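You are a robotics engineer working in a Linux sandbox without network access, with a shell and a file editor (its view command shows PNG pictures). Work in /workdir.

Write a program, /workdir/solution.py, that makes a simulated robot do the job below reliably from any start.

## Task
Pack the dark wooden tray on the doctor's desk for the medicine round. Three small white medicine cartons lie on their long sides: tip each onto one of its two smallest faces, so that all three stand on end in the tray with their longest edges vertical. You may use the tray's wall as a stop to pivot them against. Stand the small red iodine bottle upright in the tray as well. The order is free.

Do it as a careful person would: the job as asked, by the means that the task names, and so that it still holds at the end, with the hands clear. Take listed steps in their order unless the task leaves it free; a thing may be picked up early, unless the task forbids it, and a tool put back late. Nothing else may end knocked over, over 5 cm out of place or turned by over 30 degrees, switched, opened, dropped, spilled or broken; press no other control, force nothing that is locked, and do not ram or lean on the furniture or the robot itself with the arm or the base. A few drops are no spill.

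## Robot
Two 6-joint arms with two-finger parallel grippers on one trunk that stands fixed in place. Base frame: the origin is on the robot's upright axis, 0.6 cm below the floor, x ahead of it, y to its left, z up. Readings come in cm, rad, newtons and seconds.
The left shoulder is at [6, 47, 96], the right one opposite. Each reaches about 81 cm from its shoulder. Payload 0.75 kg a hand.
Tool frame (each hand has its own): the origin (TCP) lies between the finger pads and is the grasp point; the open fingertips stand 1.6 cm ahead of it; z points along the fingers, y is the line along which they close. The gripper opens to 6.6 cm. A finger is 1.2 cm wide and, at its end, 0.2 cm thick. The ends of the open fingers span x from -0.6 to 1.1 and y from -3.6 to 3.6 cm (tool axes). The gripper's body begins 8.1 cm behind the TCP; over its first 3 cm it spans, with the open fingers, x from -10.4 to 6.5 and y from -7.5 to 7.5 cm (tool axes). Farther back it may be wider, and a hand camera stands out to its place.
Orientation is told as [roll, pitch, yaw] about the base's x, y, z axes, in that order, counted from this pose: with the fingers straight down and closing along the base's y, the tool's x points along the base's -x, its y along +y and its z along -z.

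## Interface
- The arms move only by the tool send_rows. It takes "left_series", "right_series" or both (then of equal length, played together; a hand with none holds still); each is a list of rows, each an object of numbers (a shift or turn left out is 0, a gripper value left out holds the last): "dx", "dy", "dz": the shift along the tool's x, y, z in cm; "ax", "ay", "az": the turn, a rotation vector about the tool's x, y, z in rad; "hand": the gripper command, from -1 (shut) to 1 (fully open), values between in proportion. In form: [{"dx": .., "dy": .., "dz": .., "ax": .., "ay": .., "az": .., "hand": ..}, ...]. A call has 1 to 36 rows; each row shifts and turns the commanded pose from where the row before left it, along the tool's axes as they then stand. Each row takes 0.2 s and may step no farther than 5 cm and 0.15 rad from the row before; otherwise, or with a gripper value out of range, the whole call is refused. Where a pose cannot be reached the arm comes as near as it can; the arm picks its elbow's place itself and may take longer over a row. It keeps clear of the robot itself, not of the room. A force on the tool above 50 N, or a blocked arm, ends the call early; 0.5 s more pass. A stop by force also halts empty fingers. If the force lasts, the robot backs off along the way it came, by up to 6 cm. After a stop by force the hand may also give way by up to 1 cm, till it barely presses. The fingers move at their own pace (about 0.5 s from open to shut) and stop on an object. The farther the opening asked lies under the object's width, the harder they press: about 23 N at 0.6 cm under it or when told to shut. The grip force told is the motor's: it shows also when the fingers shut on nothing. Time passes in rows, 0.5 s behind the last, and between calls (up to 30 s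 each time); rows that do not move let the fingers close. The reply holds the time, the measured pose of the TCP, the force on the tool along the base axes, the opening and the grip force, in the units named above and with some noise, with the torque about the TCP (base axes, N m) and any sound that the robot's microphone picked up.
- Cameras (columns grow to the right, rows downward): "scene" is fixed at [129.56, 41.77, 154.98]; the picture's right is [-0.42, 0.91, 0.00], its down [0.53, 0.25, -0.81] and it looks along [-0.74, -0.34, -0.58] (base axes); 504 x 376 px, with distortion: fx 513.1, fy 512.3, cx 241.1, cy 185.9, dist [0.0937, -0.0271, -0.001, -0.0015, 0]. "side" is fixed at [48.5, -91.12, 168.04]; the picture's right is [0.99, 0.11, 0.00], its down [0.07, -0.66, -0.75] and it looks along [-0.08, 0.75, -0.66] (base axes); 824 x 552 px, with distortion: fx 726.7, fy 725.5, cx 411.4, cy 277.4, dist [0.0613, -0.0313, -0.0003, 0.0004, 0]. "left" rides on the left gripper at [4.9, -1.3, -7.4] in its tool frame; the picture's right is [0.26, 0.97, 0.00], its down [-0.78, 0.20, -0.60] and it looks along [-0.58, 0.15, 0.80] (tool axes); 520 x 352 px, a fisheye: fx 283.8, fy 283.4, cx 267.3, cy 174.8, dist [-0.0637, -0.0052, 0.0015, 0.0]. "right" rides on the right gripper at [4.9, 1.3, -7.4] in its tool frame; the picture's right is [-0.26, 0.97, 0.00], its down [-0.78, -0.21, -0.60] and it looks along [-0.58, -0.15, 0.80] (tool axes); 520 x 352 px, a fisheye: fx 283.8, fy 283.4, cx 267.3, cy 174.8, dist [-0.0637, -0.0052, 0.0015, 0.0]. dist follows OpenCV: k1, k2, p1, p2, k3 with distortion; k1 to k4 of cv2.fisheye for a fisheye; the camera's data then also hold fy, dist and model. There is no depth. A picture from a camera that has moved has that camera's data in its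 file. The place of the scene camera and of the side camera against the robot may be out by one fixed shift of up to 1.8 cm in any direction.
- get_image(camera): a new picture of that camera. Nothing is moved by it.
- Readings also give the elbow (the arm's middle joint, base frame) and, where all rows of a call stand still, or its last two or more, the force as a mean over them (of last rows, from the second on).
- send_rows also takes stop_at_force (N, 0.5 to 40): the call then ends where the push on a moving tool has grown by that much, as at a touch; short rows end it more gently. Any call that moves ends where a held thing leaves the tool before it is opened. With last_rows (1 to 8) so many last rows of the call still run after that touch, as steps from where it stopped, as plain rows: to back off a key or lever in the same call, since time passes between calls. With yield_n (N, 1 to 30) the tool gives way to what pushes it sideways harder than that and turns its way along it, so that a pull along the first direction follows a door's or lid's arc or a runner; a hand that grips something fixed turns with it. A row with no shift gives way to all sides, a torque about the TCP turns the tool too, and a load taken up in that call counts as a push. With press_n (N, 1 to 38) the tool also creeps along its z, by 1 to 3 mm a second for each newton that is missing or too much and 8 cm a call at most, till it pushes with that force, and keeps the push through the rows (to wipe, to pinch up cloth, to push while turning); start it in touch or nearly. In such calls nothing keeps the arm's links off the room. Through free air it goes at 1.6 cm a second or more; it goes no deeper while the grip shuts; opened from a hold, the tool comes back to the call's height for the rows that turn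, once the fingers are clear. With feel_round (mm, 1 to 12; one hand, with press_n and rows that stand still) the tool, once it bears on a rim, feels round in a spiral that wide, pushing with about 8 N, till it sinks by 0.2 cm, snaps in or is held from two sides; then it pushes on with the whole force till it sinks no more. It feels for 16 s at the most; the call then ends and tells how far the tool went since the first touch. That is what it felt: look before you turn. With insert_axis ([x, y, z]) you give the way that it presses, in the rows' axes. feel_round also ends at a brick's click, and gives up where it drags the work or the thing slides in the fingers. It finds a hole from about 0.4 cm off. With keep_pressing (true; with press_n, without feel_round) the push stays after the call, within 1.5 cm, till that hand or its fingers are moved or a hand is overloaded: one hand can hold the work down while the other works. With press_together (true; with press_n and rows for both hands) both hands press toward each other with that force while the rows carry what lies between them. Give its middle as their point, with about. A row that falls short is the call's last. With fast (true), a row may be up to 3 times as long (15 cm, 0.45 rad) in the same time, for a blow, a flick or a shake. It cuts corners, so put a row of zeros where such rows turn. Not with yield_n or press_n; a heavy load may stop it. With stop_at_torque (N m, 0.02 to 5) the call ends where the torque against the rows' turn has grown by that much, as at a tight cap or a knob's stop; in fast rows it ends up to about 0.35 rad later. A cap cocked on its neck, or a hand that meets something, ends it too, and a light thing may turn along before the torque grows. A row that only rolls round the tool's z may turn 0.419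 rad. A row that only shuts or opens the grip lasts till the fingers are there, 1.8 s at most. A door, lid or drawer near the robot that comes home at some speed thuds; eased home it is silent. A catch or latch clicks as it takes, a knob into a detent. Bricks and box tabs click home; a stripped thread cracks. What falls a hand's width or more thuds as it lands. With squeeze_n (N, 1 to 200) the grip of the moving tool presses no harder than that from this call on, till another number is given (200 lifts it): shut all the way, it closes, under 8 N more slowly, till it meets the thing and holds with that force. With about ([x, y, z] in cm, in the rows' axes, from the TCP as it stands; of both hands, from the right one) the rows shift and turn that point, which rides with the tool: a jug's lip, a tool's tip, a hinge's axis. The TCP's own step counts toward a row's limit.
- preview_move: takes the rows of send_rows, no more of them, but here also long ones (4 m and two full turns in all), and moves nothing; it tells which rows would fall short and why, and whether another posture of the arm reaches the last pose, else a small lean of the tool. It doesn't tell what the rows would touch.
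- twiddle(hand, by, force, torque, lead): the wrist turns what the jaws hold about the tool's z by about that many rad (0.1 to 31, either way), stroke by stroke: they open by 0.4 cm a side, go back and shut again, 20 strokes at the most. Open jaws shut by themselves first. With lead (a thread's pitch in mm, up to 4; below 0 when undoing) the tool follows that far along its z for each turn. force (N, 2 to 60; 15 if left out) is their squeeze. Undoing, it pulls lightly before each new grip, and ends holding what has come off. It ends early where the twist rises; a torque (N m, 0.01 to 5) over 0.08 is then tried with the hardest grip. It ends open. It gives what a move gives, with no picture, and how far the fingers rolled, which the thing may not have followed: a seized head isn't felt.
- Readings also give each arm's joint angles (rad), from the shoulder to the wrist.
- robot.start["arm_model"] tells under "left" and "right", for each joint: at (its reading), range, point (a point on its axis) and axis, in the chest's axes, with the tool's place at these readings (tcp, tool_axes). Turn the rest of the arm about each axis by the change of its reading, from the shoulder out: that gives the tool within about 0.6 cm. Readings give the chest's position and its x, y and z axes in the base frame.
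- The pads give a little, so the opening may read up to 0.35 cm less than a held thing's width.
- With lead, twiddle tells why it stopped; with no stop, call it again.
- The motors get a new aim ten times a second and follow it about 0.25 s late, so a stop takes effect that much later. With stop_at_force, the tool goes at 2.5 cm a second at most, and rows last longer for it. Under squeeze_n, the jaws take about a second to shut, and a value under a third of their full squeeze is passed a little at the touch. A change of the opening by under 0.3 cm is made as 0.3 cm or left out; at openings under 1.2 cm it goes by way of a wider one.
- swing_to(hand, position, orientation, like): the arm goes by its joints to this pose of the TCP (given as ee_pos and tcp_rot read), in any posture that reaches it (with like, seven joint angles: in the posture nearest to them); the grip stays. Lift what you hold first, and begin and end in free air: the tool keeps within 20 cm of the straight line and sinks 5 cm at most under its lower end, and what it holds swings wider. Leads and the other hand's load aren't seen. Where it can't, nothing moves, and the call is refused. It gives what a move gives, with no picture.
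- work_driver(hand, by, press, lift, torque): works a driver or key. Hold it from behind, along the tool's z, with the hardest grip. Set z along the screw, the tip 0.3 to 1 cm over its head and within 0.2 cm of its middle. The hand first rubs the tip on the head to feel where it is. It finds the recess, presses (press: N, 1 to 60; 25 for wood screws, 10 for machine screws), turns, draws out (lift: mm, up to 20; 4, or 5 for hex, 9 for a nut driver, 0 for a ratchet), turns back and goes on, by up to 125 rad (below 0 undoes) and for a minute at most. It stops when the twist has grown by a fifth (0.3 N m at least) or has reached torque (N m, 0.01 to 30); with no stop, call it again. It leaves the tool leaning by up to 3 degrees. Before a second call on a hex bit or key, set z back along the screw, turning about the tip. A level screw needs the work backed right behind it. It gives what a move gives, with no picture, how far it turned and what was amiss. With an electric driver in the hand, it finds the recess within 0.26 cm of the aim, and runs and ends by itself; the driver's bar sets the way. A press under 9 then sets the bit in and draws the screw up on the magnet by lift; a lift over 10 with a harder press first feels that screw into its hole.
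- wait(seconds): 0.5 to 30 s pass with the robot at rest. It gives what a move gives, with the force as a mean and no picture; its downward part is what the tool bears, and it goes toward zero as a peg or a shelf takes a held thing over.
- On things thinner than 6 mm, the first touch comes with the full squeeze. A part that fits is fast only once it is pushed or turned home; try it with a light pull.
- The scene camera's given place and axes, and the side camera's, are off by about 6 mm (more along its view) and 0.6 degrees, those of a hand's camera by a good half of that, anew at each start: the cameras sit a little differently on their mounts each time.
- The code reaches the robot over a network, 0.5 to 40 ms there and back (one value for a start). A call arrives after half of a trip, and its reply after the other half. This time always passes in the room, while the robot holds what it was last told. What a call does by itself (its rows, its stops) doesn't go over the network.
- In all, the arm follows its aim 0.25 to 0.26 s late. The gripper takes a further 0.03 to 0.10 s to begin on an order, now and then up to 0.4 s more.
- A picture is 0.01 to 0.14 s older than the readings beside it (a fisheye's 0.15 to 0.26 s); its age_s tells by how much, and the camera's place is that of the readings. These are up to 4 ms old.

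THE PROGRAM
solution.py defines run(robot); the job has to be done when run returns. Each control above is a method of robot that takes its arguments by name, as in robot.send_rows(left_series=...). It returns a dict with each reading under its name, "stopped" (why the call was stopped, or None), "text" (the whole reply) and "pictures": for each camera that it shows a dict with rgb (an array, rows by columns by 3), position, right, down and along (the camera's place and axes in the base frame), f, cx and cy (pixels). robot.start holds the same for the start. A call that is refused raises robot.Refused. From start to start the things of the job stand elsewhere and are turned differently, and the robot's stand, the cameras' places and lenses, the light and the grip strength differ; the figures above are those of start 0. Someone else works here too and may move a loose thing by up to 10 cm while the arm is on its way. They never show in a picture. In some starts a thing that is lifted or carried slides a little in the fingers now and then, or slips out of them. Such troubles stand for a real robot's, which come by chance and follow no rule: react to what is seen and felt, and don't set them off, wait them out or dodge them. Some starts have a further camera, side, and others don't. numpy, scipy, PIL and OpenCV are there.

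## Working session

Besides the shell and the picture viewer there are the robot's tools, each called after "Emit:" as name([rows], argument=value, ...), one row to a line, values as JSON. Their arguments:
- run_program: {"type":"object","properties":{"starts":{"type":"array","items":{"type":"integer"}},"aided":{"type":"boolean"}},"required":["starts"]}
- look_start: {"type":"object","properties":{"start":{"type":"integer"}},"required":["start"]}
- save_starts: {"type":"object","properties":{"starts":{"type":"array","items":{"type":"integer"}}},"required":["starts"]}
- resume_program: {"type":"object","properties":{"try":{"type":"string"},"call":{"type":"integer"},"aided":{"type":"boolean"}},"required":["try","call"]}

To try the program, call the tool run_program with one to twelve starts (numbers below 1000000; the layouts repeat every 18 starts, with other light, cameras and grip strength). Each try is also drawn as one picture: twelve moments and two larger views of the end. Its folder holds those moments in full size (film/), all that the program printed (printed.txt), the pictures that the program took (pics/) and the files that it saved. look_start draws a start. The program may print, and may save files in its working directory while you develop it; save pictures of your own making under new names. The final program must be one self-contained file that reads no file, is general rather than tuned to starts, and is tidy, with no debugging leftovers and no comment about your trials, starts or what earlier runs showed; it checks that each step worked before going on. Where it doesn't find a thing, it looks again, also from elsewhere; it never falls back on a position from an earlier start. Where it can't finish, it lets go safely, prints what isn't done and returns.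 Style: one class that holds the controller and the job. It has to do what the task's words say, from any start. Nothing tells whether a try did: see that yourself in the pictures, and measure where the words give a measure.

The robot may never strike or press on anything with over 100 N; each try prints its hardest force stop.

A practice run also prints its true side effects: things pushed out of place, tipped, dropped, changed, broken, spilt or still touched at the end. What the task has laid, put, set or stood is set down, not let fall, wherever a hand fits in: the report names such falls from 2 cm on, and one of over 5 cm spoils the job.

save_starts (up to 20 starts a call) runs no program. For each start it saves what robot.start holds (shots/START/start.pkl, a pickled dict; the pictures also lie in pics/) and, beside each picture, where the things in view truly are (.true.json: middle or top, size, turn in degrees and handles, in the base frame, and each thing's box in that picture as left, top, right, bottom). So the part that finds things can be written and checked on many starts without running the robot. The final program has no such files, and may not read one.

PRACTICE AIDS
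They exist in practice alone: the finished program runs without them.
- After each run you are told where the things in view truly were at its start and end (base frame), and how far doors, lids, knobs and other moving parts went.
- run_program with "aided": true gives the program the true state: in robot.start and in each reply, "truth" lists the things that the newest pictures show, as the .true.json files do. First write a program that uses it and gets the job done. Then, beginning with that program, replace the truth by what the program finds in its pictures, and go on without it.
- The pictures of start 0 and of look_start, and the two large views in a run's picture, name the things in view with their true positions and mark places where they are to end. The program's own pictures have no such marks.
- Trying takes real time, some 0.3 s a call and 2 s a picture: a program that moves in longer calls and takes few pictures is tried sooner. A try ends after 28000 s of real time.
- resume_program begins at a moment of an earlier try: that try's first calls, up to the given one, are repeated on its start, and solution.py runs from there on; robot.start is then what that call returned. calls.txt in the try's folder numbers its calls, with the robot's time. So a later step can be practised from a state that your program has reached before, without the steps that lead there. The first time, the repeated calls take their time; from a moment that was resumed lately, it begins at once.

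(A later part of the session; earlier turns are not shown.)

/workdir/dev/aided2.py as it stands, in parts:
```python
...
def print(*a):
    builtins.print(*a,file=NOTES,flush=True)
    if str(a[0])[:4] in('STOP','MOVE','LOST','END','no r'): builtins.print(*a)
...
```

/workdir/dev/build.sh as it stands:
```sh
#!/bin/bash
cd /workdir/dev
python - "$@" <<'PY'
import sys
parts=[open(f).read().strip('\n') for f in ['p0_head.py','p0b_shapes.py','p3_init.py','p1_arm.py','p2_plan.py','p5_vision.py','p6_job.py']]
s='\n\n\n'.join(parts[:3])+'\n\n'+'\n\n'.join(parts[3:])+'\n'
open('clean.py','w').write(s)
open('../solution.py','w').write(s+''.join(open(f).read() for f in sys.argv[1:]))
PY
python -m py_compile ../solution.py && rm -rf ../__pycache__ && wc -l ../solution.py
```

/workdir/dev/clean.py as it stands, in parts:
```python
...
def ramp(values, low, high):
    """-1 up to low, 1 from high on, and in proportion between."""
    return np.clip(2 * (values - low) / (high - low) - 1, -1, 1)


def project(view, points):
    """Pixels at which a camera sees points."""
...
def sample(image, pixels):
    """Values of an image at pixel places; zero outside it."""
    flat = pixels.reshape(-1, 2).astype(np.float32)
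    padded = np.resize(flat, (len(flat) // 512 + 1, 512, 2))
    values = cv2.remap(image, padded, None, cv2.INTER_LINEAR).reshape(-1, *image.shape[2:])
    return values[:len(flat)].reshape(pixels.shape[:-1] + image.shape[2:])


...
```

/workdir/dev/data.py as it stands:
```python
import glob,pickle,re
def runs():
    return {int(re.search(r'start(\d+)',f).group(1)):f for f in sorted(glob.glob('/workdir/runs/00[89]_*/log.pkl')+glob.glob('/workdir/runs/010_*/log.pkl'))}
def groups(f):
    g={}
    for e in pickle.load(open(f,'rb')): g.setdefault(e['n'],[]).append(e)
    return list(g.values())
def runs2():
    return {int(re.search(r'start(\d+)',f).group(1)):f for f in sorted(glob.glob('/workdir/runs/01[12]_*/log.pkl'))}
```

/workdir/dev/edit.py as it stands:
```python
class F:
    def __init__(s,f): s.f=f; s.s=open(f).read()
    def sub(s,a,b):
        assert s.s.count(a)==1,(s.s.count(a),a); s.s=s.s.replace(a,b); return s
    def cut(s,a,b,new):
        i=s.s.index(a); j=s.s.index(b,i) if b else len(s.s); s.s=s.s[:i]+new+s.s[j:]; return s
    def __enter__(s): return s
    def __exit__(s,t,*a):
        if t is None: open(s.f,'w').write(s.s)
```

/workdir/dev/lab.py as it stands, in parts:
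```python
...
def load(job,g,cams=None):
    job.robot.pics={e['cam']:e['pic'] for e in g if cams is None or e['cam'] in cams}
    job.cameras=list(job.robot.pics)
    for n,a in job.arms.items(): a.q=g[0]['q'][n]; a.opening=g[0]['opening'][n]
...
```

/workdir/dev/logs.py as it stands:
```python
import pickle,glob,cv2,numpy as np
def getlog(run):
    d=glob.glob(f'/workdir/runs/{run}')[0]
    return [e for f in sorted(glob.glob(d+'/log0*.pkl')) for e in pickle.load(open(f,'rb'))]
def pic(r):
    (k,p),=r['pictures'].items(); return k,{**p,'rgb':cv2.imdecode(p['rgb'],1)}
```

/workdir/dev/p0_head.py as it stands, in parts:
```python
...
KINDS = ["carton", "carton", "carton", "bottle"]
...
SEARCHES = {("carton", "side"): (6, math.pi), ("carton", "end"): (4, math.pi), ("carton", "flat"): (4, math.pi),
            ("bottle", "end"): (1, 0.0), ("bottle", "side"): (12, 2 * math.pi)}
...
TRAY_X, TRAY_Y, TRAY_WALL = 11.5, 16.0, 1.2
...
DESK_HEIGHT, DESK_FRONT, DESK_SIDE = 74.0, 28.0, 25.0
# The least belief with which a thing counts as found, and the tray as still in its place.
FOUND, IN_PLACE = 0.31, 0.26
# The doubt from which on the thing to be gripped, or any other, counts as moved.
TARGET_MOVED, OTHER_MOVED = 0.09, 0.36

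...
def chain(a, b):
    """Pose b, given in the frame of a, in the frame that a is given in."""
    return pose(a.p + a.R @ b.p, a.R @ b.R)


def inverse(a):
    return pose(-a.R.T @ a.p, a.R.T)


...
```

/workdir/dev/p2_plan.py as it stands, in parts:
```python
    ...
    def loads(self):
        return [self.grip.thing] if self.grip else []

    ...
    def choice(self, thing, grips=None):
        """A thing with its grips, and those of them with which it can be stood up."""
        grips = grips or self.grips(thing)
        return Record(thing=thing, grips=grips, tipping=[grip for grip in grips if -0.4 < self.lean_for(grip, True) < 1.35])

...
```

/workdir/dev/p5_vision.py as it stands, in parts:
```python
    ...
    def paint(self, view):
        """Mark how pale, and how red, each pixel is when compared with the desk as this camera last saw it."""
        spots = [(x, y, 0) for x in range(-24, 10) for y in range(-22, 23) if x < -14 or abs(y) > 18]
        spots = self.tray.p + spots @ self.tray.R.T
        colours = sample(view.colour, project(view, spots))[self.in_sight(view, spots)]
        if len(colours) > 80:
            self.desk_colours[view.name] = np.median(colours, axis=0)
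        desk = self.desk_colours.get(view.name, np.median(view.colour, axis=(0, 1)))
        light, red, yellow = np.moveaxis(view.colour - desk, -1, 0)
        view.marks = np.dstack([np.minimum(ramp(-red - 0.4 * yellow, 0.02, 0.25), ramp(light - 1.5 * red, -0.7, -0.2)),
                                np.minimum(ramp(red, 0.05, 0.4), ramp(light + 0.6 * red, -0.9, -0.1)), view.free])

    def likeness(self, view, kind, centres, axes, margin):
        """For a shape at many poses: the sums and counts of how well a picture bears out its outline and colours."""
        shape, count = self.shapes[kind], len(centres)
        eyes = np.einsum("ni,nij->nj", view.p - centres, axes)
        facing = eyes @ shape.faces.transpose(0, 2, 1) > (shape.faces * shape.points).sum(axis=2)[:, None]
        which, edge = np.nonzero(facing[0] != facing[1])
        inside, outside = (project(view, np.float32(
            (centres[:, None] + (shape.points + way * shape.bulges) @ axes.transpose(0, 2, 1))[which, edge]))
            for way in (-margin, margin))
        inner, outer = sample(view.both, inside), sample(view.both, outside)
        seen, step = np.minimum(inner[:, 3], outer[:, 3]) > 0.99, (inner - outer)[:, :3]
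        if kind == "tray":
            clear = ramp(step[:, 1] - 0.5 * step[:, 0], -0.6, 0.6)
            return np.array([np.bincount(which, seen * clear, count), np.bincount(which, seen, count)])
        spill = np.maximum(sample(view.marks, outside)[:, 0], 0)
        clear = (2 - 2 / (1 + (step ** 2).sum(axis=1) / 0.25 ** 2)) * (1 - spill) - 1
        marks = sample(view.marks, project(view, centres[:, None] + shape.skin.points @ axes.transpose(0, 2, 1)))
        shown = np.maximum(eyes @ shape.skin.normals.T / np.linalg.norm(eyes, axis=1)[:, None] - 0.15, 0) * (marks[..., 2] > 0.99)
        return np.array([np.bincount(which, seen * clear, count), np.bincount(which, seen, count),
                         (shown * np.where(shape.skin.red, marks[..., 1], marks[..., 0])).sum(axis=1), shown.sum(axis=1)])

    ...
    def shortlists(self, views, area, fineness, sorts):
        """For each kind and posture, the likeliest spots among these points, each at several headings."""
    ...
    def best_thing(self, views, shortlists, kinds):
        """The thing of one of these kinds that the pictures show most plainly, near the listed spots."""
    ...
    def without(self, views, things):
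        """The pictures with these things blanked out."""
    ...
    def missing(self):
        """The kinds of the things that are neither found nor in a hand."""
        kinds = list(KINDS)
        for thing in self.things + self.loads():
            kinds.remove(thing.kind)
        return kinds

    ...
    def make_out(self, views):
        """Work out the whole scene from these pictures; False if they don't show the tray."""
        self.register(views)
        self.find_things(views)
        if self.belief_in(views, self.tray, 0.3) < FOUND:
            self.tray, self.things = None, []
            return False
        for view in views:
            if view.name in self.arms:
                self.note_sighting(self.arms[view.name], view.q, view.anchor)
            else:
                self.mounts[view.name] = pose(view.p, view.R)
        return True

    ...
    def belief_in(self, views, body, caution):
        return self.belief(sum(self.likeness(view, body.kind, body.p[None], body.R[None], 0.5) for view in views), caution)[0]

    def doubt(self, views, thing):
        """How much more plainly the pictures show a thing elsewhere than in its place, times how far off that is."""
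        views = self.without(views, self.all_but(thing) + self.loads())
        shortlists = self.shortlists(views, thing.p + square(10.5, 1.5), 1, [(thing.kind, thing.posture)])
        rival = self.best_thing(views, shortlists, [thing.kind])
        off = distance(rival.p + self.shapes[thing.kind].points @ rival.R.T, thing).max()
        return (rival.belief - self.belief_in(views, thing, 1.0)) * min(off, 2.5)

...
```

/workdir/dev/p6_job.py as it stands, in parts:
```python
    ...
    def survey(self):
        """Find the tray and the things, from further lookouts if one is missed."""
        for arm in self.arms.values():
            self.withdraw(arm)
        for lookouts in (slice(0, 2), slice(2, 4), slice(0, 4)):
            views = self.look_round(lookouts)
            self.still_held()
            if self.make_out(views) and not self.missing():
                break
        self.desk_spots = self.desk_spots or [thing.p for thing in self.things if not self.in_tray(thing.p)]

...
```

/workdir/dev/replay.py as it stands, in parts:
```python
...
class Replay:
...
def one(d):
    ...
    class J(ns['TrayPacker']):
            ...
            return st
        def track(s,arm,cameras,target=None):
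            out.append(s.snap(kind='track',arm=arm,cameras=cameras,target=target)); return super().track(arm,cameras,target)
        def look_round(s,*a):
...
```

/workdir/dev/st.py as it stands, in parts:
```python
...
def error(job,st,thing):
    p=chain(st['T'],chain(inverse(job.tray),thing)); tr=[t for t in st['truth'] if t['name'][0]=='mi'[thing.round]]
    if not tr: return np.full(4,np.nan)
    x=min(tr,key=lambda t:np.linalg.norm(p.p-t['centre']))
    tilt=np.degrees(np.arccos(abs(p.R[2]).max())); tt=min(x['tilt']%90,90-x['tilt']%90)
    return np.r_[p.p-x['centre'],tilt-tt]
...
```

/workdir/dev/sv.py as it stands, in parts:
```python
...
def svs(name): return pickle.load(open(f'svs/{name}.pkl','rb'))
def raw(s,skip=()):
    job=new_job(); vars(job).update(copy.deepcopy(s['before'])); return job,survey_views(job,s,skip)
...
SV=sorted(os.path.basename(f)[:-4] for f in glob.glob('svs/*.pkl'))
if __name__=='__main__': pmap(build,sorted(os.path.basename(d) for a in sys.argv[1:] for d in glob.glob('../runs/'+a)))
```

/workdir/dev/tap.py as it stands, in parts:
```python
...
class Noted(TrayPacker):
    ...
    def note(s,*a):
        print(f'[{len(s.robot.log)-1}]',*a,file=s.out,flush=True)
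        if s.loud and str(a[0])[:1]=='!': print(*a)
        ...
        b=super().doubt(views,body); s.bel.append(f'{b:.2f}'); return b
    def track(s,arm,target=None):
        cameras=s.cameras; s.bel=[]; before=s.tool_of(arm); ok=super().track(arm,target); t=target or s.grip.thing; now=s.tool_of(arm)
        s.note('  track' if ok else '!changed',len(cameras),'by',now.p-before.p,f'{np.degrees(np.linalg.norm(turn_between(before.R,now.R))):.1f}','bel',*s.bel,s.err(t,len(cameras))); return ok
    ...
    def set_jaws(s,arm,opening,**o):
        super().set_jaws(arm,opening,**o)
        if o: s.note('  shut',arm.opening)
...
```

```bash
cd /workdir/dev; cat > t59.py <<'E'
from lab import *
import glob
D=[c for f in sorted(glob.glob('/tmp/feat_*.pkl')) for c in pickle.load(open(f,'rb')) if f.endswith('_1.pkl') or c[0]==0]
Y=np.array([c[0] for c in D]); N=len(D); B=np.array([c[3]=='bottle' for c in D])
Es,Ev,Ei=[np.concatenate([c[6][k] for c in D]) for k in range(3)]; Ew=np.concatenate([np.full(len(c[6][0]),i) for i,c in enumerate(D)])
Ks,Kw,Kr,Kv,Ku,Ki=[np.concatenate([c[7][k] for c in D]) for k in range(6)]; Kc=np.concatenate([np.full(len(c[7][0]),i) for i,c in enumerate(D)])
def pale(c,p):
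    l,r,y=c.T; return np.minimum(ramp(-r-p['y']*y+p['l']*l,p['lo'],p['hi']),ramp(l-p['r2']*r,p['lo2'],p['hi2']))
def red(c,p):
    l,r,y=c.T; return np.minimum(ramp(r-p['ry']*y,p['rlo'],p['rhi']),ramp(l+.6*r,p['rlo2'],p['rhi2']))
P0=dict(y=.4,l=0,lo=.02,hi=.25,r2=1.5,lo2=-.7,hi2=-.2,ry=0,rlo=.05,rhi=.4,rlo2=-.9,rhi2=-.1,eps=.25,al=0,sp=1,sp0=0,ce=50,cs=6,pw=1,out=0,dl=1)
I,O=Es[:,1,1],Es[:,4,1]
ST=(I-O)**2; AL=((Es[:,[1,4],0]-Es[:,[1,4],2])**2).mean(1); OU=(Es[:,5,1]-O)**2; AM=((Es[:,2:4,0]-Es[:,2:4,2]).mean(1)**2)
def score(p,occl=False,noside=False):
    W=np.array([p['dl'],1,1],np.float32)
    st=ST@W; cl=st/(st+p['eps']**2+abs(p['al'])*(AM@W)+abs(p['out'])*(OU@W))*(1-p['sp']*np.maximum(pale(O,p)-p['sp0'],0)/(1-p['sp0']))
    we=(Ev if occl else 1.)*np.ones(len(cl)); wk=Kw*(Kv if occl else 1)
    if noside: we=we*(Ei!=7); wk=wk*(Ki!=7)
    e=np.bincount(Ew,cl*we,N)/(np.bincount(Ew,we,N)+p['ce']/2)
    k=np.bincount(Kc,wk*(1+np.where(Kr,red(Ks,p),pale(Ks,p)))/2,N)/(np.bincount(Kc,wk,N)+p['cs']/2)
    return np.maximum(e,1e-3)*np.maximum(k,1e-3)**p['pw']
def rep(s):
    return ' | '.join(f"T {np.percentile(s[(Y==1)&(B==b)],[0,1,5,50])} F {np.percentile(s[(Y==0)&(B==b)],[50,95,99,100])}" for b in(0,1))+f' loss {loss(s):.3f}'
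def loss(s):
    z=np.log(s); t,f=z[Y==1],z[Y==0]; sc=t.mean()-f.mean(); k=12/sc
    return (np.log(np.mean(np.exp(k*(f-f.mean()))))+np.log(np.mean(np.exp(-k*(t-t.mean())))))/12
if __name__=='__main__':
    print(N,len(Es),rep(score(P0))); print('occl',rep(score(P0,True)))
    for k,vs in dict(y=[.2,.8],l=[.15,.3],lo=[-.1,.1],hi=[.12,.4],r2=[.7],lo2=[-1.2,-.4],hi2=[.2],ry=[.3],rlo=[.2],rhi=[.7],rlo2=[-.5],eps=[.08,.15,.4],al=[1,4],out=[1,4],sp=[0,.5],sp0=[-.9],ce=[20,150],cs=[2,15],pw=[.5,1.5]).items():
        print(k,*[f"{v}: {loss(score({**P0,k:v})):.3f}" for v in vs])
E
time python t59.py
```

```text
1720 366809 T [0.22 0.26 0.4  0.56] F [0.14 0.26 0.3  0.34] | T [0.34 0.38 0.4  0.53] F [0.14 0.2  0.24 0.26] loss 0.513
occl T [0.21 0.26 0.4  0.56] F [0.14 0.25 0.29 0.34] | T [0.34 0.38 0.4  0.54] F [0.14 0.2  0.24 0.26] loss 0.507
y 0.2: 0.736 0.8: 0.399
l 0.15: 0.449 0.3: 0.410
lo -0.1: 0.410 0.1: 0.678
hi 0.12: 0.411 0.4: 0.786
r2 0.7: 0.503
lo2 -1.2: 0.516 -0.4: 0.518
hi2 0.2: 0.502
ry 0.3: 0.515
rlo 0.2: 0.507
rhi 0.7: 0.504
rlo2 -0.5: 0.531
eps 0.08: 0.481 0.15: 0.467 0.4: 0.586
al 1: 0.440 4: 0.407
out 1: 0.497 4: 0.495
sp 0: 0.521 0.5: 0.516
sp0 -0.9: 0.535
ce 20: 0.631 150: 0.368
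cs 2: 0.724 15: 0.380
pw 0.5: 0.485 1.5: 0.548
real	0m0.971s
user	0m0.821s
sys	0m0.148s
```

```bash
cd /workdir/dev; cat > t60.py <<'E'
from t59 import *
from scipy.optimize import minimize
for keys in (['y','l','lo','hi','eps','r2','lo2','hi2','rlo','rhi'],['y','l','lo','hi','eps','r2','lo2','hi2','rlo','rhi','al','sp']):
    sc=np.array([dict(y=.4,l=.2,eps=.1,al=3,r2=1,lo2=.4,hi2=.4,sp=.1).get(k,.15) for k in keys]); x0=np.array([P0[k] for k in keys],float)
    f=lambda x:{**P0,**dict(zip(keys,(x0+sc*x).tolist()))}
    r=minimize(lambda x:loss(score(f(x)))+0.004*x@x,np.full(len(keys),.1),method='BFGS',options=dict(eps=.02,maxiter=25))
    p=f(r.x); print({k:round(p[k],2) for k in keys}); s=score(p); print(rep(s)); print('noside',rep(score(p,noside=True)))
    for y,o in((1,1),(0,-1)): print([(D[i][1][9:],D[i][2],D[i][3][0]+D[i][4][0],D[i][5][:2].round().tolist(),round(float(s[i]),2)) for i in [i for i in np.argsort(o*s) if Y[i]==y][:9]])
E
time python t60.py
```

```text
{'y': 0.56, 'l': 0.0, 'lo': -0.24, 'hi': 0.3, 'eps': 0.16, 'r2': 0.99, 'lo2': -1.11, 'hi2': 0.19, 'rlo': 0.0, 'rhi': 0.44}
T [0.35 0.4  0.47 0.6 ] F [0.19 0.29 0.33 0.37] | T [0.4  0.44 0.46 0.58] F [0.19 0.25 0.3  0.33] loss 0.318
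noside T [0.32 0.38 0.47 0.6 ] F [0.18 0.27 0.32 0.36] | T [0.38 0.43 0.46 0.58] F [0.18 0.24 0.3  0.31] loss 0.346
[('55', 18, 'cs', [-17.0, 10.0], 0.35), ('55', 1, 'cs', [-17.0, 10.0], 0.37), ('55', 9, 'cs', [-17.0, 10.0], 0.38), ('49', 4, 'ce', [6.0, -3.0], 0.39), ('55', 4, 'cs', [-17.0, 10.0], 0.39), ('55', 19, 'cs', [-17.0, 10.0], 0.4), ('40', 3, 'be', [-23.0, 17.0], 0.4), ('55', 2, 'cs', [-17.0, 10.0], 0.4), ('49', 3, 'ce', [6.0, -3.0], 0.41)]
[('57', 2, 'cs', [7.0, -6.0], 0.37), ('57', 1, 'cs', [6.0, -8.0], 0.36), ('50', 3, 'ce', [-4.0, -3.0], 0.35), ('3', 1, 'cs', [6.0, -7.0], 0.35), ('29', 3, 'cs', [6.0, -9.0], 0.34), ('58', 2, 'cs', [7.0, -8.0], 0.34), ('52', 2, 'bs', [3.0, -7.0], 0.33), ('57', 2, 'ce', [5.0, -7.0], 0.33), ('52', 1, 'bs', [4.0, -7.0], 0.33)]
{'y': 0.6, 'l': -0.1, 'lo': -0.18, 'hi': 0.3, 'eps': 0.14, 'r2': 0.56, 'lo2': -1.16, 'hi2': 0.27, 'rlo': 0.01, 'rhi': 0.49, 'al': 2.25, 'sp': 0.94}
T [0.31 0.35 0.4  0.53] F [0.13 0.2  0.22 0.26] | T [0.32 0.35 0.37 0.47] F [0.14 0.18 0.22 0.24] loss 0.237
noside T [0.28 0.34 0.4  0.53] F [0.12 0.19 0.22 0.24] | T [0.3  0.34 0.37 0.48] F [0.13 0.18 0.21 0.23] loss 0.265
[('55', 18, 'cs', [-17.0, 10.0], 0.31), ('40', 3, 'be', [-23.0, 17.0], 0.32), ('55', 1, 'cs', [-17.0, 10.0], 0.33), ('49', 4, 'ce', [6.0, -3.0], 0.33), ('55', 9, 'cs', [-17.0, 10.0], 0.34), ('49', 3, 'ce', [6.0, -3.0], 0.35), ('58', 2, 'be', [-23.0, 17.0], 0.35), ('55', 4, 'cs', [-17.0, 10.0], 0.35), ('55', 19, 'cs', [-17.0, 10.0], 0.35)]
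[('50', 3, 'ce', [-4.0, -3.0], 0.26), ('57', 2, 'ce', [5.0, -7.0], 0.26), ('57', 4, 'ce', [6.0, -6.0], 0.25), ('52', 2, 'bs', [3.0, -7.0], 0.24), ('55', 12, 'bs', [-3.0, -10.0], 0.23), ('26', 3, 'ce', [3.0, 0.0], 0.23), ('50', 1, 'ce', [4.0, -6.0], 0.23), ('52', 1, 'bs', [4.0, -7.0], 0.22), ('57', 2, 'cs', [7.0, -6.0], 0.22)]
real	0m9.357s
user	0m9.187s
sys	0m0.148s
```

```bash
cd /workdir/dev; cp p5_vision.py old/p5_v18.py; cat t41.py t45.py; (python t45.py x; python t41.py x) 2>&1 | tail -40 | cut -c1-200 > /tmp/before.txt; cat /tmp/before.txt | tail -30
```

```text
from st import *
name,k=sys.argv[1].split(':'); S=[s for s in states(name) if s['kind']=='survey']; st=S[int(k)]
job,*_=revive(st); V=survey_views(job,st,sys.argv[2:]); given={v.name:np.array(v.lens['position']) for v in V}
print(job.make_out(V),job.tray.p,st['T'].p)
for v in V[6:]: print(v.name,given[v.name],v.p-given[v.name],np.degrees(turn_between(np.c_[v.lens['right'],v.lens['down'],v.lens['along']],v.R)),v.lens['f'],v.lens['dist'])
for t in job.things: print(t.kind,t.posture,round(t.belief,2),error(job,st,t))
cv2.imwrite('../v/a.png',grid([show(job,v,[job.tray]+job.things,size=(800,600)) for v in [V[0],V[3]]+V[6:]],2))
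from st import *
def one(name):
    out=[]; rng=np.random.default_rng(len(name)+int(name[9:]))
    for st in [s for s in states(name) if s['kind']=='track' and len(s['cameras'])>1]:
      for skip in ([],['side']):
        for mode in (0,1,2):
            job,arm,cams,target=revive(st,skip+['side']*(name=='015_start26')); job.wary=False
            if max(np.linalg.norm(error(job,st,t)[:2]) for t in job.things)>1: continue
            vic=None;d=0
            if mode==1:
                vic=target or job.things[rng.integers(3)]
                for _ in range(100):
                    d=rng.uniform(1.5,10); p=vic.p+d*about_z(rng.uniform(0,7))[0]
                    if min(np.linalg.norm((p-o.p)[:2]) for o in job.all_but(vic))>6 and min(distance(p[None]*[1,1,0]+(job.tray.p[2]+2)*UP,w)[0] for w in job.tray_walls())>3: break
                vic.p=p
            if mode==2:
                if not job.grip or any(job.packed(t) for t in job.things): continue
                vic=job.tray; d=rng.uniform(2,8); vic.p=vic.p+d*about_z(rng.uniform(0,7))[0]
            V=spy(job); job.track(arm)
            for t in job.things+[job.tray]:
                if mode==0 or t is vic: out.append([int(name[9:]),st['i'],len(skip),d,2 if t is job.tray else t is target,-job.belief_in(V,t,0.3) if t is job.tray else job.doubt(V,t)])
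    return out
with Pool(2) as p: R=np.array(sum(p.map(one,[n for n in NAMES if n>=sys.argv[1]]),[]),float)
np.save('/tmp/R.npy',R); m=R[:,5]; d=R[:,3]
for t in (1,0,2):
    s=R[:,4]==t; print((s&(d==0)).sum(),np.sort(m[s&(d==0)])[-12:]); print((s&(d>2.5)).sum(),np.sort(m[s&(d>2.5)])[:12]); print(np.sort(m[s&(d>0)&(d<2.5)])[:16])
Traceback (most recent call last):
  File "/workdir/dev/t45.py", line 24, in <module>
    np.save('/tmp/R.npy',R); m=R[:,5]; d=R[:,3]
                               ~^^^^^
IndexError: too many indices for array: array is 1-dimensional, but 2 were indexed
Traceback (most recent call last):
  File "/workdir/dev/t41.py", line 2, in <module>
    name,k=sys.argv[1].split(':'); S=[s for s in states(name) if s['kind']=='survey']; st=S[int(k)]
    ^^^^^^
ValueError: not enough values to unpack (expected 2, got 1)
```

```bash
cd /workdir/dev; python - <<'E'
from edit import F
with F('replay.py') as f:
    f.sub("def track(s,arm,cameras,target=None):","def track(s,arm,target=None):").sub("cameras=cameras,","cameras=s.cameras,").sub("super().track(arm,cameras,target)","super().track(arm,target)")
E
cat t40.py; time python replay.py '018_start5[0457]' '018_start49' '018_start58' '016_start47' '016_start26'; ls states | wc -l
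```

```text
from st import *
ims=[]
for a in sys.argv[1:]:
    name,i=a.split(':'); S=[s for s in states(name) if s['kind']=='track']
    st=min(S,key=lambda s:abs(s['i']+len(s['cameras'])-int(i)))
    job,arm,cams,target=revive(st); V=spy(job); ok=job.track(arm,target); t=target or job.grip.thing
    print(a,ok,error(job,st,t))
    loads=[job.grip.thing] if job.grip else []
    for v in sorted(V,key=lambda v:v.name!=arm.name):
        ims.append(show(job,v,[job.tray]+job.things+loads,size=(500,340),zoom=v.name!=arm.name,k=2))
cv2.imwrite('../v/a.png',grid(ims,4))
016_start26 18/223 1
016_start47 18/242 1
018_start49 238/238 17
018_start50 236/236 17
018_start54 253/253 19
018_start55 468/468 33
018_start57 235/235 17
018_start58 225/225 17
24
real	5m9.237s
user	9m33.213s
sys	0m28.127s
```

```bash
cd /workdir/dev; rm states/016*; python - <<'E'
from edit import F
with F('t45.py') as f:
    f.sub("for skip in ([],['side']):","for skip in [['side']*(st['i']%2)]:")
    f.sub("job.doubt(V,t)])","job.doubt(V,t),np.linalg.norm(error(job,st,target or job.grip.thing)[:3])])")
    f.s+="s=(d==0)&(R[:,4]==2); e=R[s,6]; print('err',np.nanpercentile(e,[50,90]),R[s][np.argsort(-e)[:6]][:,[0,1,6]].round(1).tolist())\n"
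E
time python t45.py 015 > /tmp/before.txt; cat /tmp/before.txt
```

```text
multiprocessing.pool.RemoteTraceback: 
"""
Traceback (most recent call last):
  File "/workdir/dev/t45.py", line 11, in one
    vic=target or job.things[rng.integers(3)]
                  ~~~~~~~~~~^^^^^^^^^^^^^^^^^
IndexError: list index out of range
"""

The above exception was the direct cause of the following exception:

Traceback (most recent call last):
  File "/workdir/dev/t45.py", line 23, in <module>
    with Pool(2) as p: R=np.array(sum(p.map(one,[n for n in NAMES if n>=sys.argv[1]]),[]),float)
                                      ~~~~~^^^^^^^^^^^^^^^^^^^^^^^^^^^^^^^^^^^^^^^^^^
IndexError: list index out of range

real	1m29.206s
user	2m34.230s
sys	0m3.735s
```

```bash
cd /workdir/dev; sed -i 's/rng.integers(3)/rng.integers(len(job.things))/' t45.py; time python t45.py 015 > /tmp/before.txt; cat /tmp/before.txt
python - <<'E'
from edit import F
with F('p5_vision.py') as f:
    f.sub("ramp(-red - 0.4 * yellow, 0.02, 0.25), ramp(light - 1.5 * red, -0.7, -0.2)","ramp(-red - 0.6 * yellow, -0.18, 0.3), ramp(light - 0.6 * red, -1.15, 0.25)")
    f.sub("ramp(red, 0.05, 0.4)","ramp(red, 0.0, 0.5)")
    f.cut("        inside, outside = (project(view","        marks = sample(view.marks, project",'''
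        def pixels(offsets):
            points = centres[:, None] + (shape.points + offsets) @ axes.transpose(0, 2, 1)
            return project(view, np.float32(points[which, edge]))

        outside = pixels(margin * shape.bulges)
        inner, outer = sample(view.both, pixels(-margin * shape.bulges)), sample(view.both, outside)
        seen, step = np.minimum(inner[:, 3], outer[:, 3]) > 0.99, (inner - outer)[:, :3]
        if kind == "tray":
            clear = ramp(step[:, 1] - 0.5 * step[:, 0], -0.6, 0.6)
            return np.array([np.bincount(which, seen * clear, count), np.bincount(which, seen, count)])
        ahead, behind = (sample(view.colour, pixels(way * shape.tangents)) for way in (0.45, -0.45))
        across, along = (step ** 2).sum(axis=1), ((ahead - behind) ** 2).sum(axis=1)
        spill = np.maximum(sample(view.marks, outside)[:, 0], 0)
        clear = 2 * across / (across + 1.5 * along + 0.14 ** 2) * (1 - spill) - 1
''')
E
time python t45.py 015
```

```text
78 [0.02 0.02 0.02 0.02 0.02 0.02 0.02 0.02 0.02 0.05 0.05 0.07]
64 [0.24 0.27 0.29 0.36 0.4  0.4  0.52 0.55 0.57 0.58 0.59 0.62]
[0.01 0.05 0.07 0.07 0.07 0.08 0.09 0.1  0.19 0.21 0.25 0.26 0.39 0.54]
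390 [0.18 0.19 0.2  0.2  0.2  0.21 0.22 0.23 0.27 0.28 0.28 0.38]
44 [0.32 0.33 0.36 0.42 0.45 0.46 0.47 0.49 0.51 0.54 0.55 0.55]
[0.18 0.27 0.27 0.3  0.33 0.46 0.48 0.59 0.63 0.7 ]
132 [-0.44 -0.44 -0.43 -0.43 -0.43 -0.43 -0.43 -0.41 -0.4  -0.39 -0.35 -0.34]
11 [-0.25 -0.21 -0.17 -0.13 -0.12 -0.12  0.04  0.05  0.06  0.12  0.16]
[-0.38 -0.31 -0.15]
err [0.22 0.5 ] [[50.0, 202.0, 1.4], [54.0, 196.0, 1.2], [50.0, 39.0, 0.9], [55.0, 329.0, 0.7], [42.0, 39.0, 0.7], [29.0, 113.0, 0.6]]
78 [0.02 0.02 0.02 0.02 0.02 0.03 0.03 0.03 0.03 0.03 0.04 0.06]
64 [0.23 0.29 0.35 0.38 0.4  0.41 0.43 0.5  0.52 0.54 0.54 0.55]
[0.01 0.03 0.05 0.05 0.06 0.1  0.12 0.18 0.18 0.18 0.19 0.2  0.46 0.56]
390 [0.13 0.14 0.14 0.15 0.15 0.17 0.19 0.21 0.23 0.23 0.25 0.26]
44 [0.26 0.32 0.34 0.35 0.36 0.37 0.4  0.46 0.49 0.51 0.53 0.54]
[0.11 0.16 0.17 0.18 0.34 0.36 0.45 0.46 0.51 0.66]
132 [-0.44 -0.43 -0.43 -0.43 -0.43 -0.43 -0.42 -0.41 -0.41 -0.41 -0.37 -0.35]
11 [-0.25 -0.21 -0.17 -0.13 -0.12 -0.12  0.03  0.05  0.06  0.1   0.12]
[-0.38 -0.33 -0.15]
err [0.22 0.42] [[50.0, 202.0, 1.2], [54.0, 196.0, 0.9], [50.0, 39.0, 0.8], [55.0, 329.0, 0.7], [42.0, 39.0, 0.7], [57.0, 93.0, 0.6]]
real	1m31.833s
user	2m35.599s
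sys	0m3.206s

real	2m1.429s
user	3m26.213s
sys	0m3.491s
```

```bash
cd /workdir/dev; python t40.py 018_start50:206 018_start54:200; grep -A14 '^\[18[0-9]\] plan' ../runs/018_start50/notes.txt | cut -c1-140;  grep -A24 '^\[1[78][0-9]\] plan' ../runs/018_start54/notes.txt | cut -c1-140
```

```text
018_start50:206 True [ 0.65  0.11 -1.02 -2.39]
018_start54:200 True [-0.59 -0.03 -0.72 -1.23]
[174] plan 0s bottle end left held [-0.2  0.0 -1.2] open 6.6 endlean 10 m 0.0 room 4.9 [-5.0  7.0] head -54
[180]   track 4 by [-0.2  0.2  0.2] 0.4 bel 0.01 0.03 0.04 0.03 err [-0.0 -0.2  0.2] tilt 0 h 8.5 foot 0.0
[181]     settle [ 0.0 -0.0 -0.1] 0.1
[183]     settle [-0.0 -0.1 -0.1] 0.4
[187]   track 4 by [-0.1  0.0 -0.0] 0.2 bel 0.04 0.04 0.02 0.03 err [ 0.0 -0.3  0.2] tilt 0 h 8.5 foot 0.0
[187]     settle [-0.2 -0.0 -0.1] 0.7
[189]     settle [ 0.1  0.1 -0.0] 0.4
[190]   shut 3.84
[194]   slide [ 0.0 -0.1 -0.0] [-0.1 -1.2 -0.7]
[194] plan 0s bottle end left held [-0.1 -0.1 -1.2] open 6.6 endlean 9 m 0.0 room 4.9 [-5.0 10.5] head -81
[200]   slide [-0.0  0.0 -0.1] [0.0 0.1 0.5]
[200] !changed 4 by [0.0 0.0 0.0] 0.0 bel 0.28 0.10 0.38 err [-0.7 -0.1 -0.9] tilt 2 h 8.6 foot 4.6
[218] survey 6s [59.3  1.7 74.6]
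[218]      carton end [-4.8  0.1] bel 0.55 err [-0.0 -0.1  0.0] tilt 90 h 7.8 foot 1.3
[218]      carton end [5.7 3.5] bel 0.49 err [ 0.0  0.0 -0.0] tilt 90 h 7.8 foot 1.3
[218]      carton end [ 2.2 -6.9] bel 0.34 err [ 0.0 -0.1 -0.1] tilt 90 h 7.8 foot 1.3
[218] plan 0s bottle end left held [ 0.0 -0.1 -1.4] open 6.6 endlean 10 m 0.0 room 4.9 [-5.0 10.5] head -81
[224] !slid [ 0.5 -0.1  0.7] [-0.8 -4.0 -5.0]
[224]   track 4 by [-0.2 -0.3 -0.0] 0.8 bel err [-0.4 -0.2 -0.1] tilt 3 h 8.8 foot 3.7
[226]     settle [ 0.0 -0.0 -0.3] 0.3
[229]     settle [-0.0  0.0 -0.2] 0.4
[235]   lowered [ 0.2 -0.0 -0.1] [7.1, -3.9, 10.5]
[253] survey 7s [59.3  1.7 74.7]
[253]      carton end [-4.8  0.1] bel 0.61 err [-0.0 -0.1 -0.0] tilt 90 h 7.8 foot 1.3
[253]      bottle end [-4.5 10.6] bel 0.58 err [-0.0  0.1  0.1] tilt 0 h 8.5 foot 1.3
```

View /workdir/v/a.png

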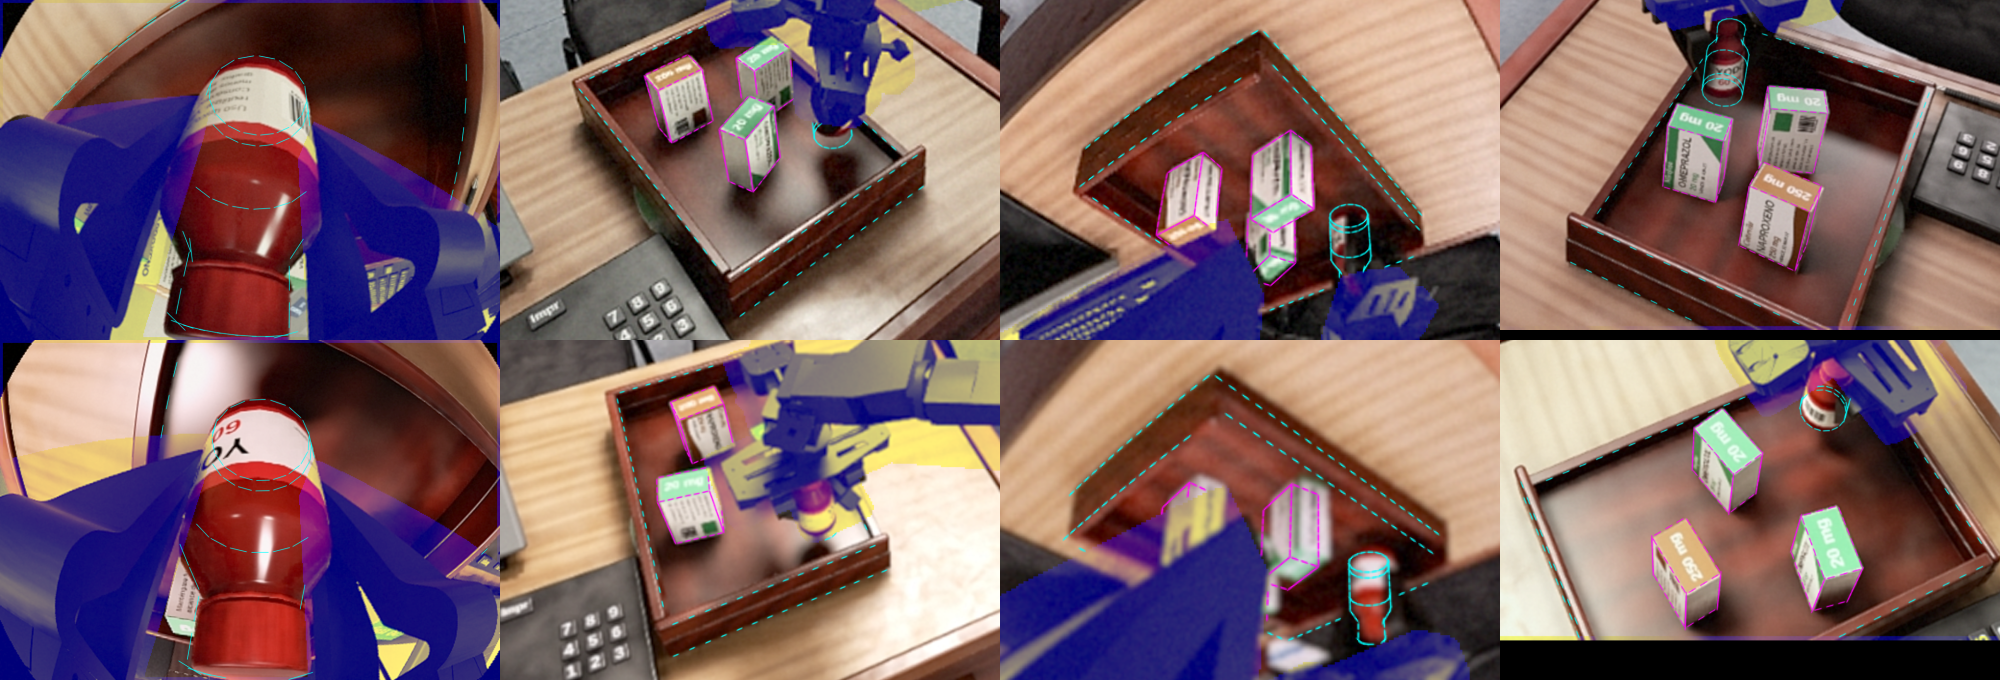

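```bash
cd /workdir/dev; python - <<'E'
from edit import F
with F('p0_head.py') as f:
    f.sub('''# The least belief with which a thing counts as found, and the tray as still in its place.
FOUND, IN_PLACE = 0.31, 0.26''','''# The belief from which on a thing counts as found, as needing no further look, and the tray as being in its place.
FOUND, PLAIN, IN_PLACE = 0.24, 0.32, 0.26''').sub("0.09, 0.36","0.09, 0.3")
with F('p5_vision.py') as f:
    f.sub("if self.belief_in(views, self.tray, 0.3) < FOUND:","if self.belief_in(views, self.tray, 0.3) < PLAIN:")
with F('p6_job.py') as f:
    f.sub("from further lookouts if one is missed.","from further lookouts if one is missed or unclear.")
    f.sub("(slice(0, 2), slice(2, 4), slice(0, 4))","(slice(0, 2), slice(0, 4), slice(2, 4))")
    f.sub('''        for lookouts in (slice(0, 2), slice(0, 4), slice(2, 4)):''','''        for lookouts, enough in ((slice(0, 2), PLAIN), (slice(0, 4), FOUND), (slice(1, 4), FOUND)):''')
    f.sub("if self.make_out(views) and not self.missing():","if self.make_out(views) and sum(thing.belief > enough for thing in self.things) == len(KINDS) - len(self.loads()):")
E
cat > t61.py <<'E'
from sv import *
def one(name):
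    out=[]; S=svs(name); R=[]
    for n in (range(len(S)) if name!='018_start55' else (0,1,2,4,9,12,18,19)):
        if (n+int(name[9:]))%2!=int(sys.argv[1]) and name!='018_start55': continue
        s=S[n]; job,V=raw(s,['side']*(n//2%2)); ok=job.make_out(V)
        e=[min([np.linalg.norm(chain(inverse(job.tray),t).p-chain(inverse(s['tray']),o).p)+3*(t.posture!=o.posture) for t in job.things if t.kind==o.kind]+[9]) for o in s['true']]
        C=job.without(V,job.things); area=[(x,y,0) for x in np.arange(1 - DESK_FRONT, TRAY_X, 1.5) for y in np.arange(1 - DESK_SIDE, DESK_SIDE, 1.5)]
        f=job.best_thing(C,job.shortlists(C,job.tray.p+area@job.tray.R.T,1,SEARCHES),KINDS)
        R.append([int(name[9:]),n,max(e),min(t.belief for t in job.things),f.belief])
    return R
with Pool(2) as p: R=np.array(sum(p.map(one,[n for n in SV if n>=sys.argv[2]],1),[]))
print(len(R)); 
for k,o in((2,-1),(3,1),(4,-1)): print(R[np.argsort(o*R[:,k])[:8]].round(2).tolist())
E
time python t61.py 0 0
```

```text
Still running in the background as job /tmp/bash_jobs.1000/9e8941776ea1 (pid 3807).
```

```bash
cat /tmp/bash_jobs.1000/9e8941776ea1/std*
```

```text
real	11m30.294s
user	21m18.797s
sys	1m2.797s
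91
[[43.0, 3.0, 0.46, 0.51, 0.2], [22.0, 0.0, 0.39, 0.43, 0.16], [58.0, 0.0, 0.39, 0.4, 0.18], [25.0, 5.0, 0.38, 0.49, 0.15], [50.0, 0.0, 0.37, 0.51, 0.17], [7.0, 3.0, 0.37, 0.55, 0.18], [47.0, 5.0, 0.36, 0.46, 0.2], [45.0, 1.0, 0.35, 0.48, 0.18]]
[[49.0, 3.0, 0.29, 0.32, 0.17], [55.0, 1.0, 0.27, 0.34, 0.23], [55.0, 18.0, 0.33, 0.35, 0.21], [55.0, 9.0, 0.29, 0.36, 0.19], [40.0, 2.0, 0.25, 0.36, 0.14], [58.0, 2.0, 0.22, 0.36, 0.18], [55.0, 4.0, 0.3, 0.37, 0.22], [55.0, 2.0, 0.26, 0.38, 0.22]]
[[55.0, 19.0, 0.23, 0.39, 0.27], [55.0, 12.0, 0.22, 0.39, 0.24], [52.0, 2.0, 0.33, 0.49, 0.24], [46.0, 0.0, 0.3, 0.5, 0.24], [29.0, 3.0, 0.13, 0.51, 0.23], [15.0, 3.0, 0.3, 0.42, 0.23], [55.0, 1.0, 0.27, 0.34, 0.23], [55.0, 4.0, 0.3, 0.37, 0.22]]
```

```bash
cd /workdir/dev; cat > drop.py <<'E'

_follow=Noted.follow
def _f(s,arm,path,pace):
    if not hasattr(s,'rng'):
        s.rng=np.random.default_rng(int(abs(s.robot.start['left_ee_pos'][0])*100)); s.victim=s.rng.choice([0,1,2,3,3]); s.frac=s.rng.choice([0.02,0.02,0.45,0.6,0.97]); s.count=0
    if s.grip and len(path)>30 and s.victim>=0:
        s.count+=not s.grip.thing.round
        if (s.victim==3)==s.grip.thing.round and (s.victim==3 or s.count>s.victim):
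            k=max(int(s.frac*len(path)),1); s.note('!test drop',s.victim,s.frac); s.victim=-1
            _follow(s,arm,path[:k+1],pace); s.set_jaws(arm,arm.opening+0.6); s.set_jaws(arm,0.0); path=path[k:]
    return _follow(s,arm,path,pace)
Noted.follow=_f
E
./build.sh tap.py drop.py
```

```text
1408 ../solution.py
```

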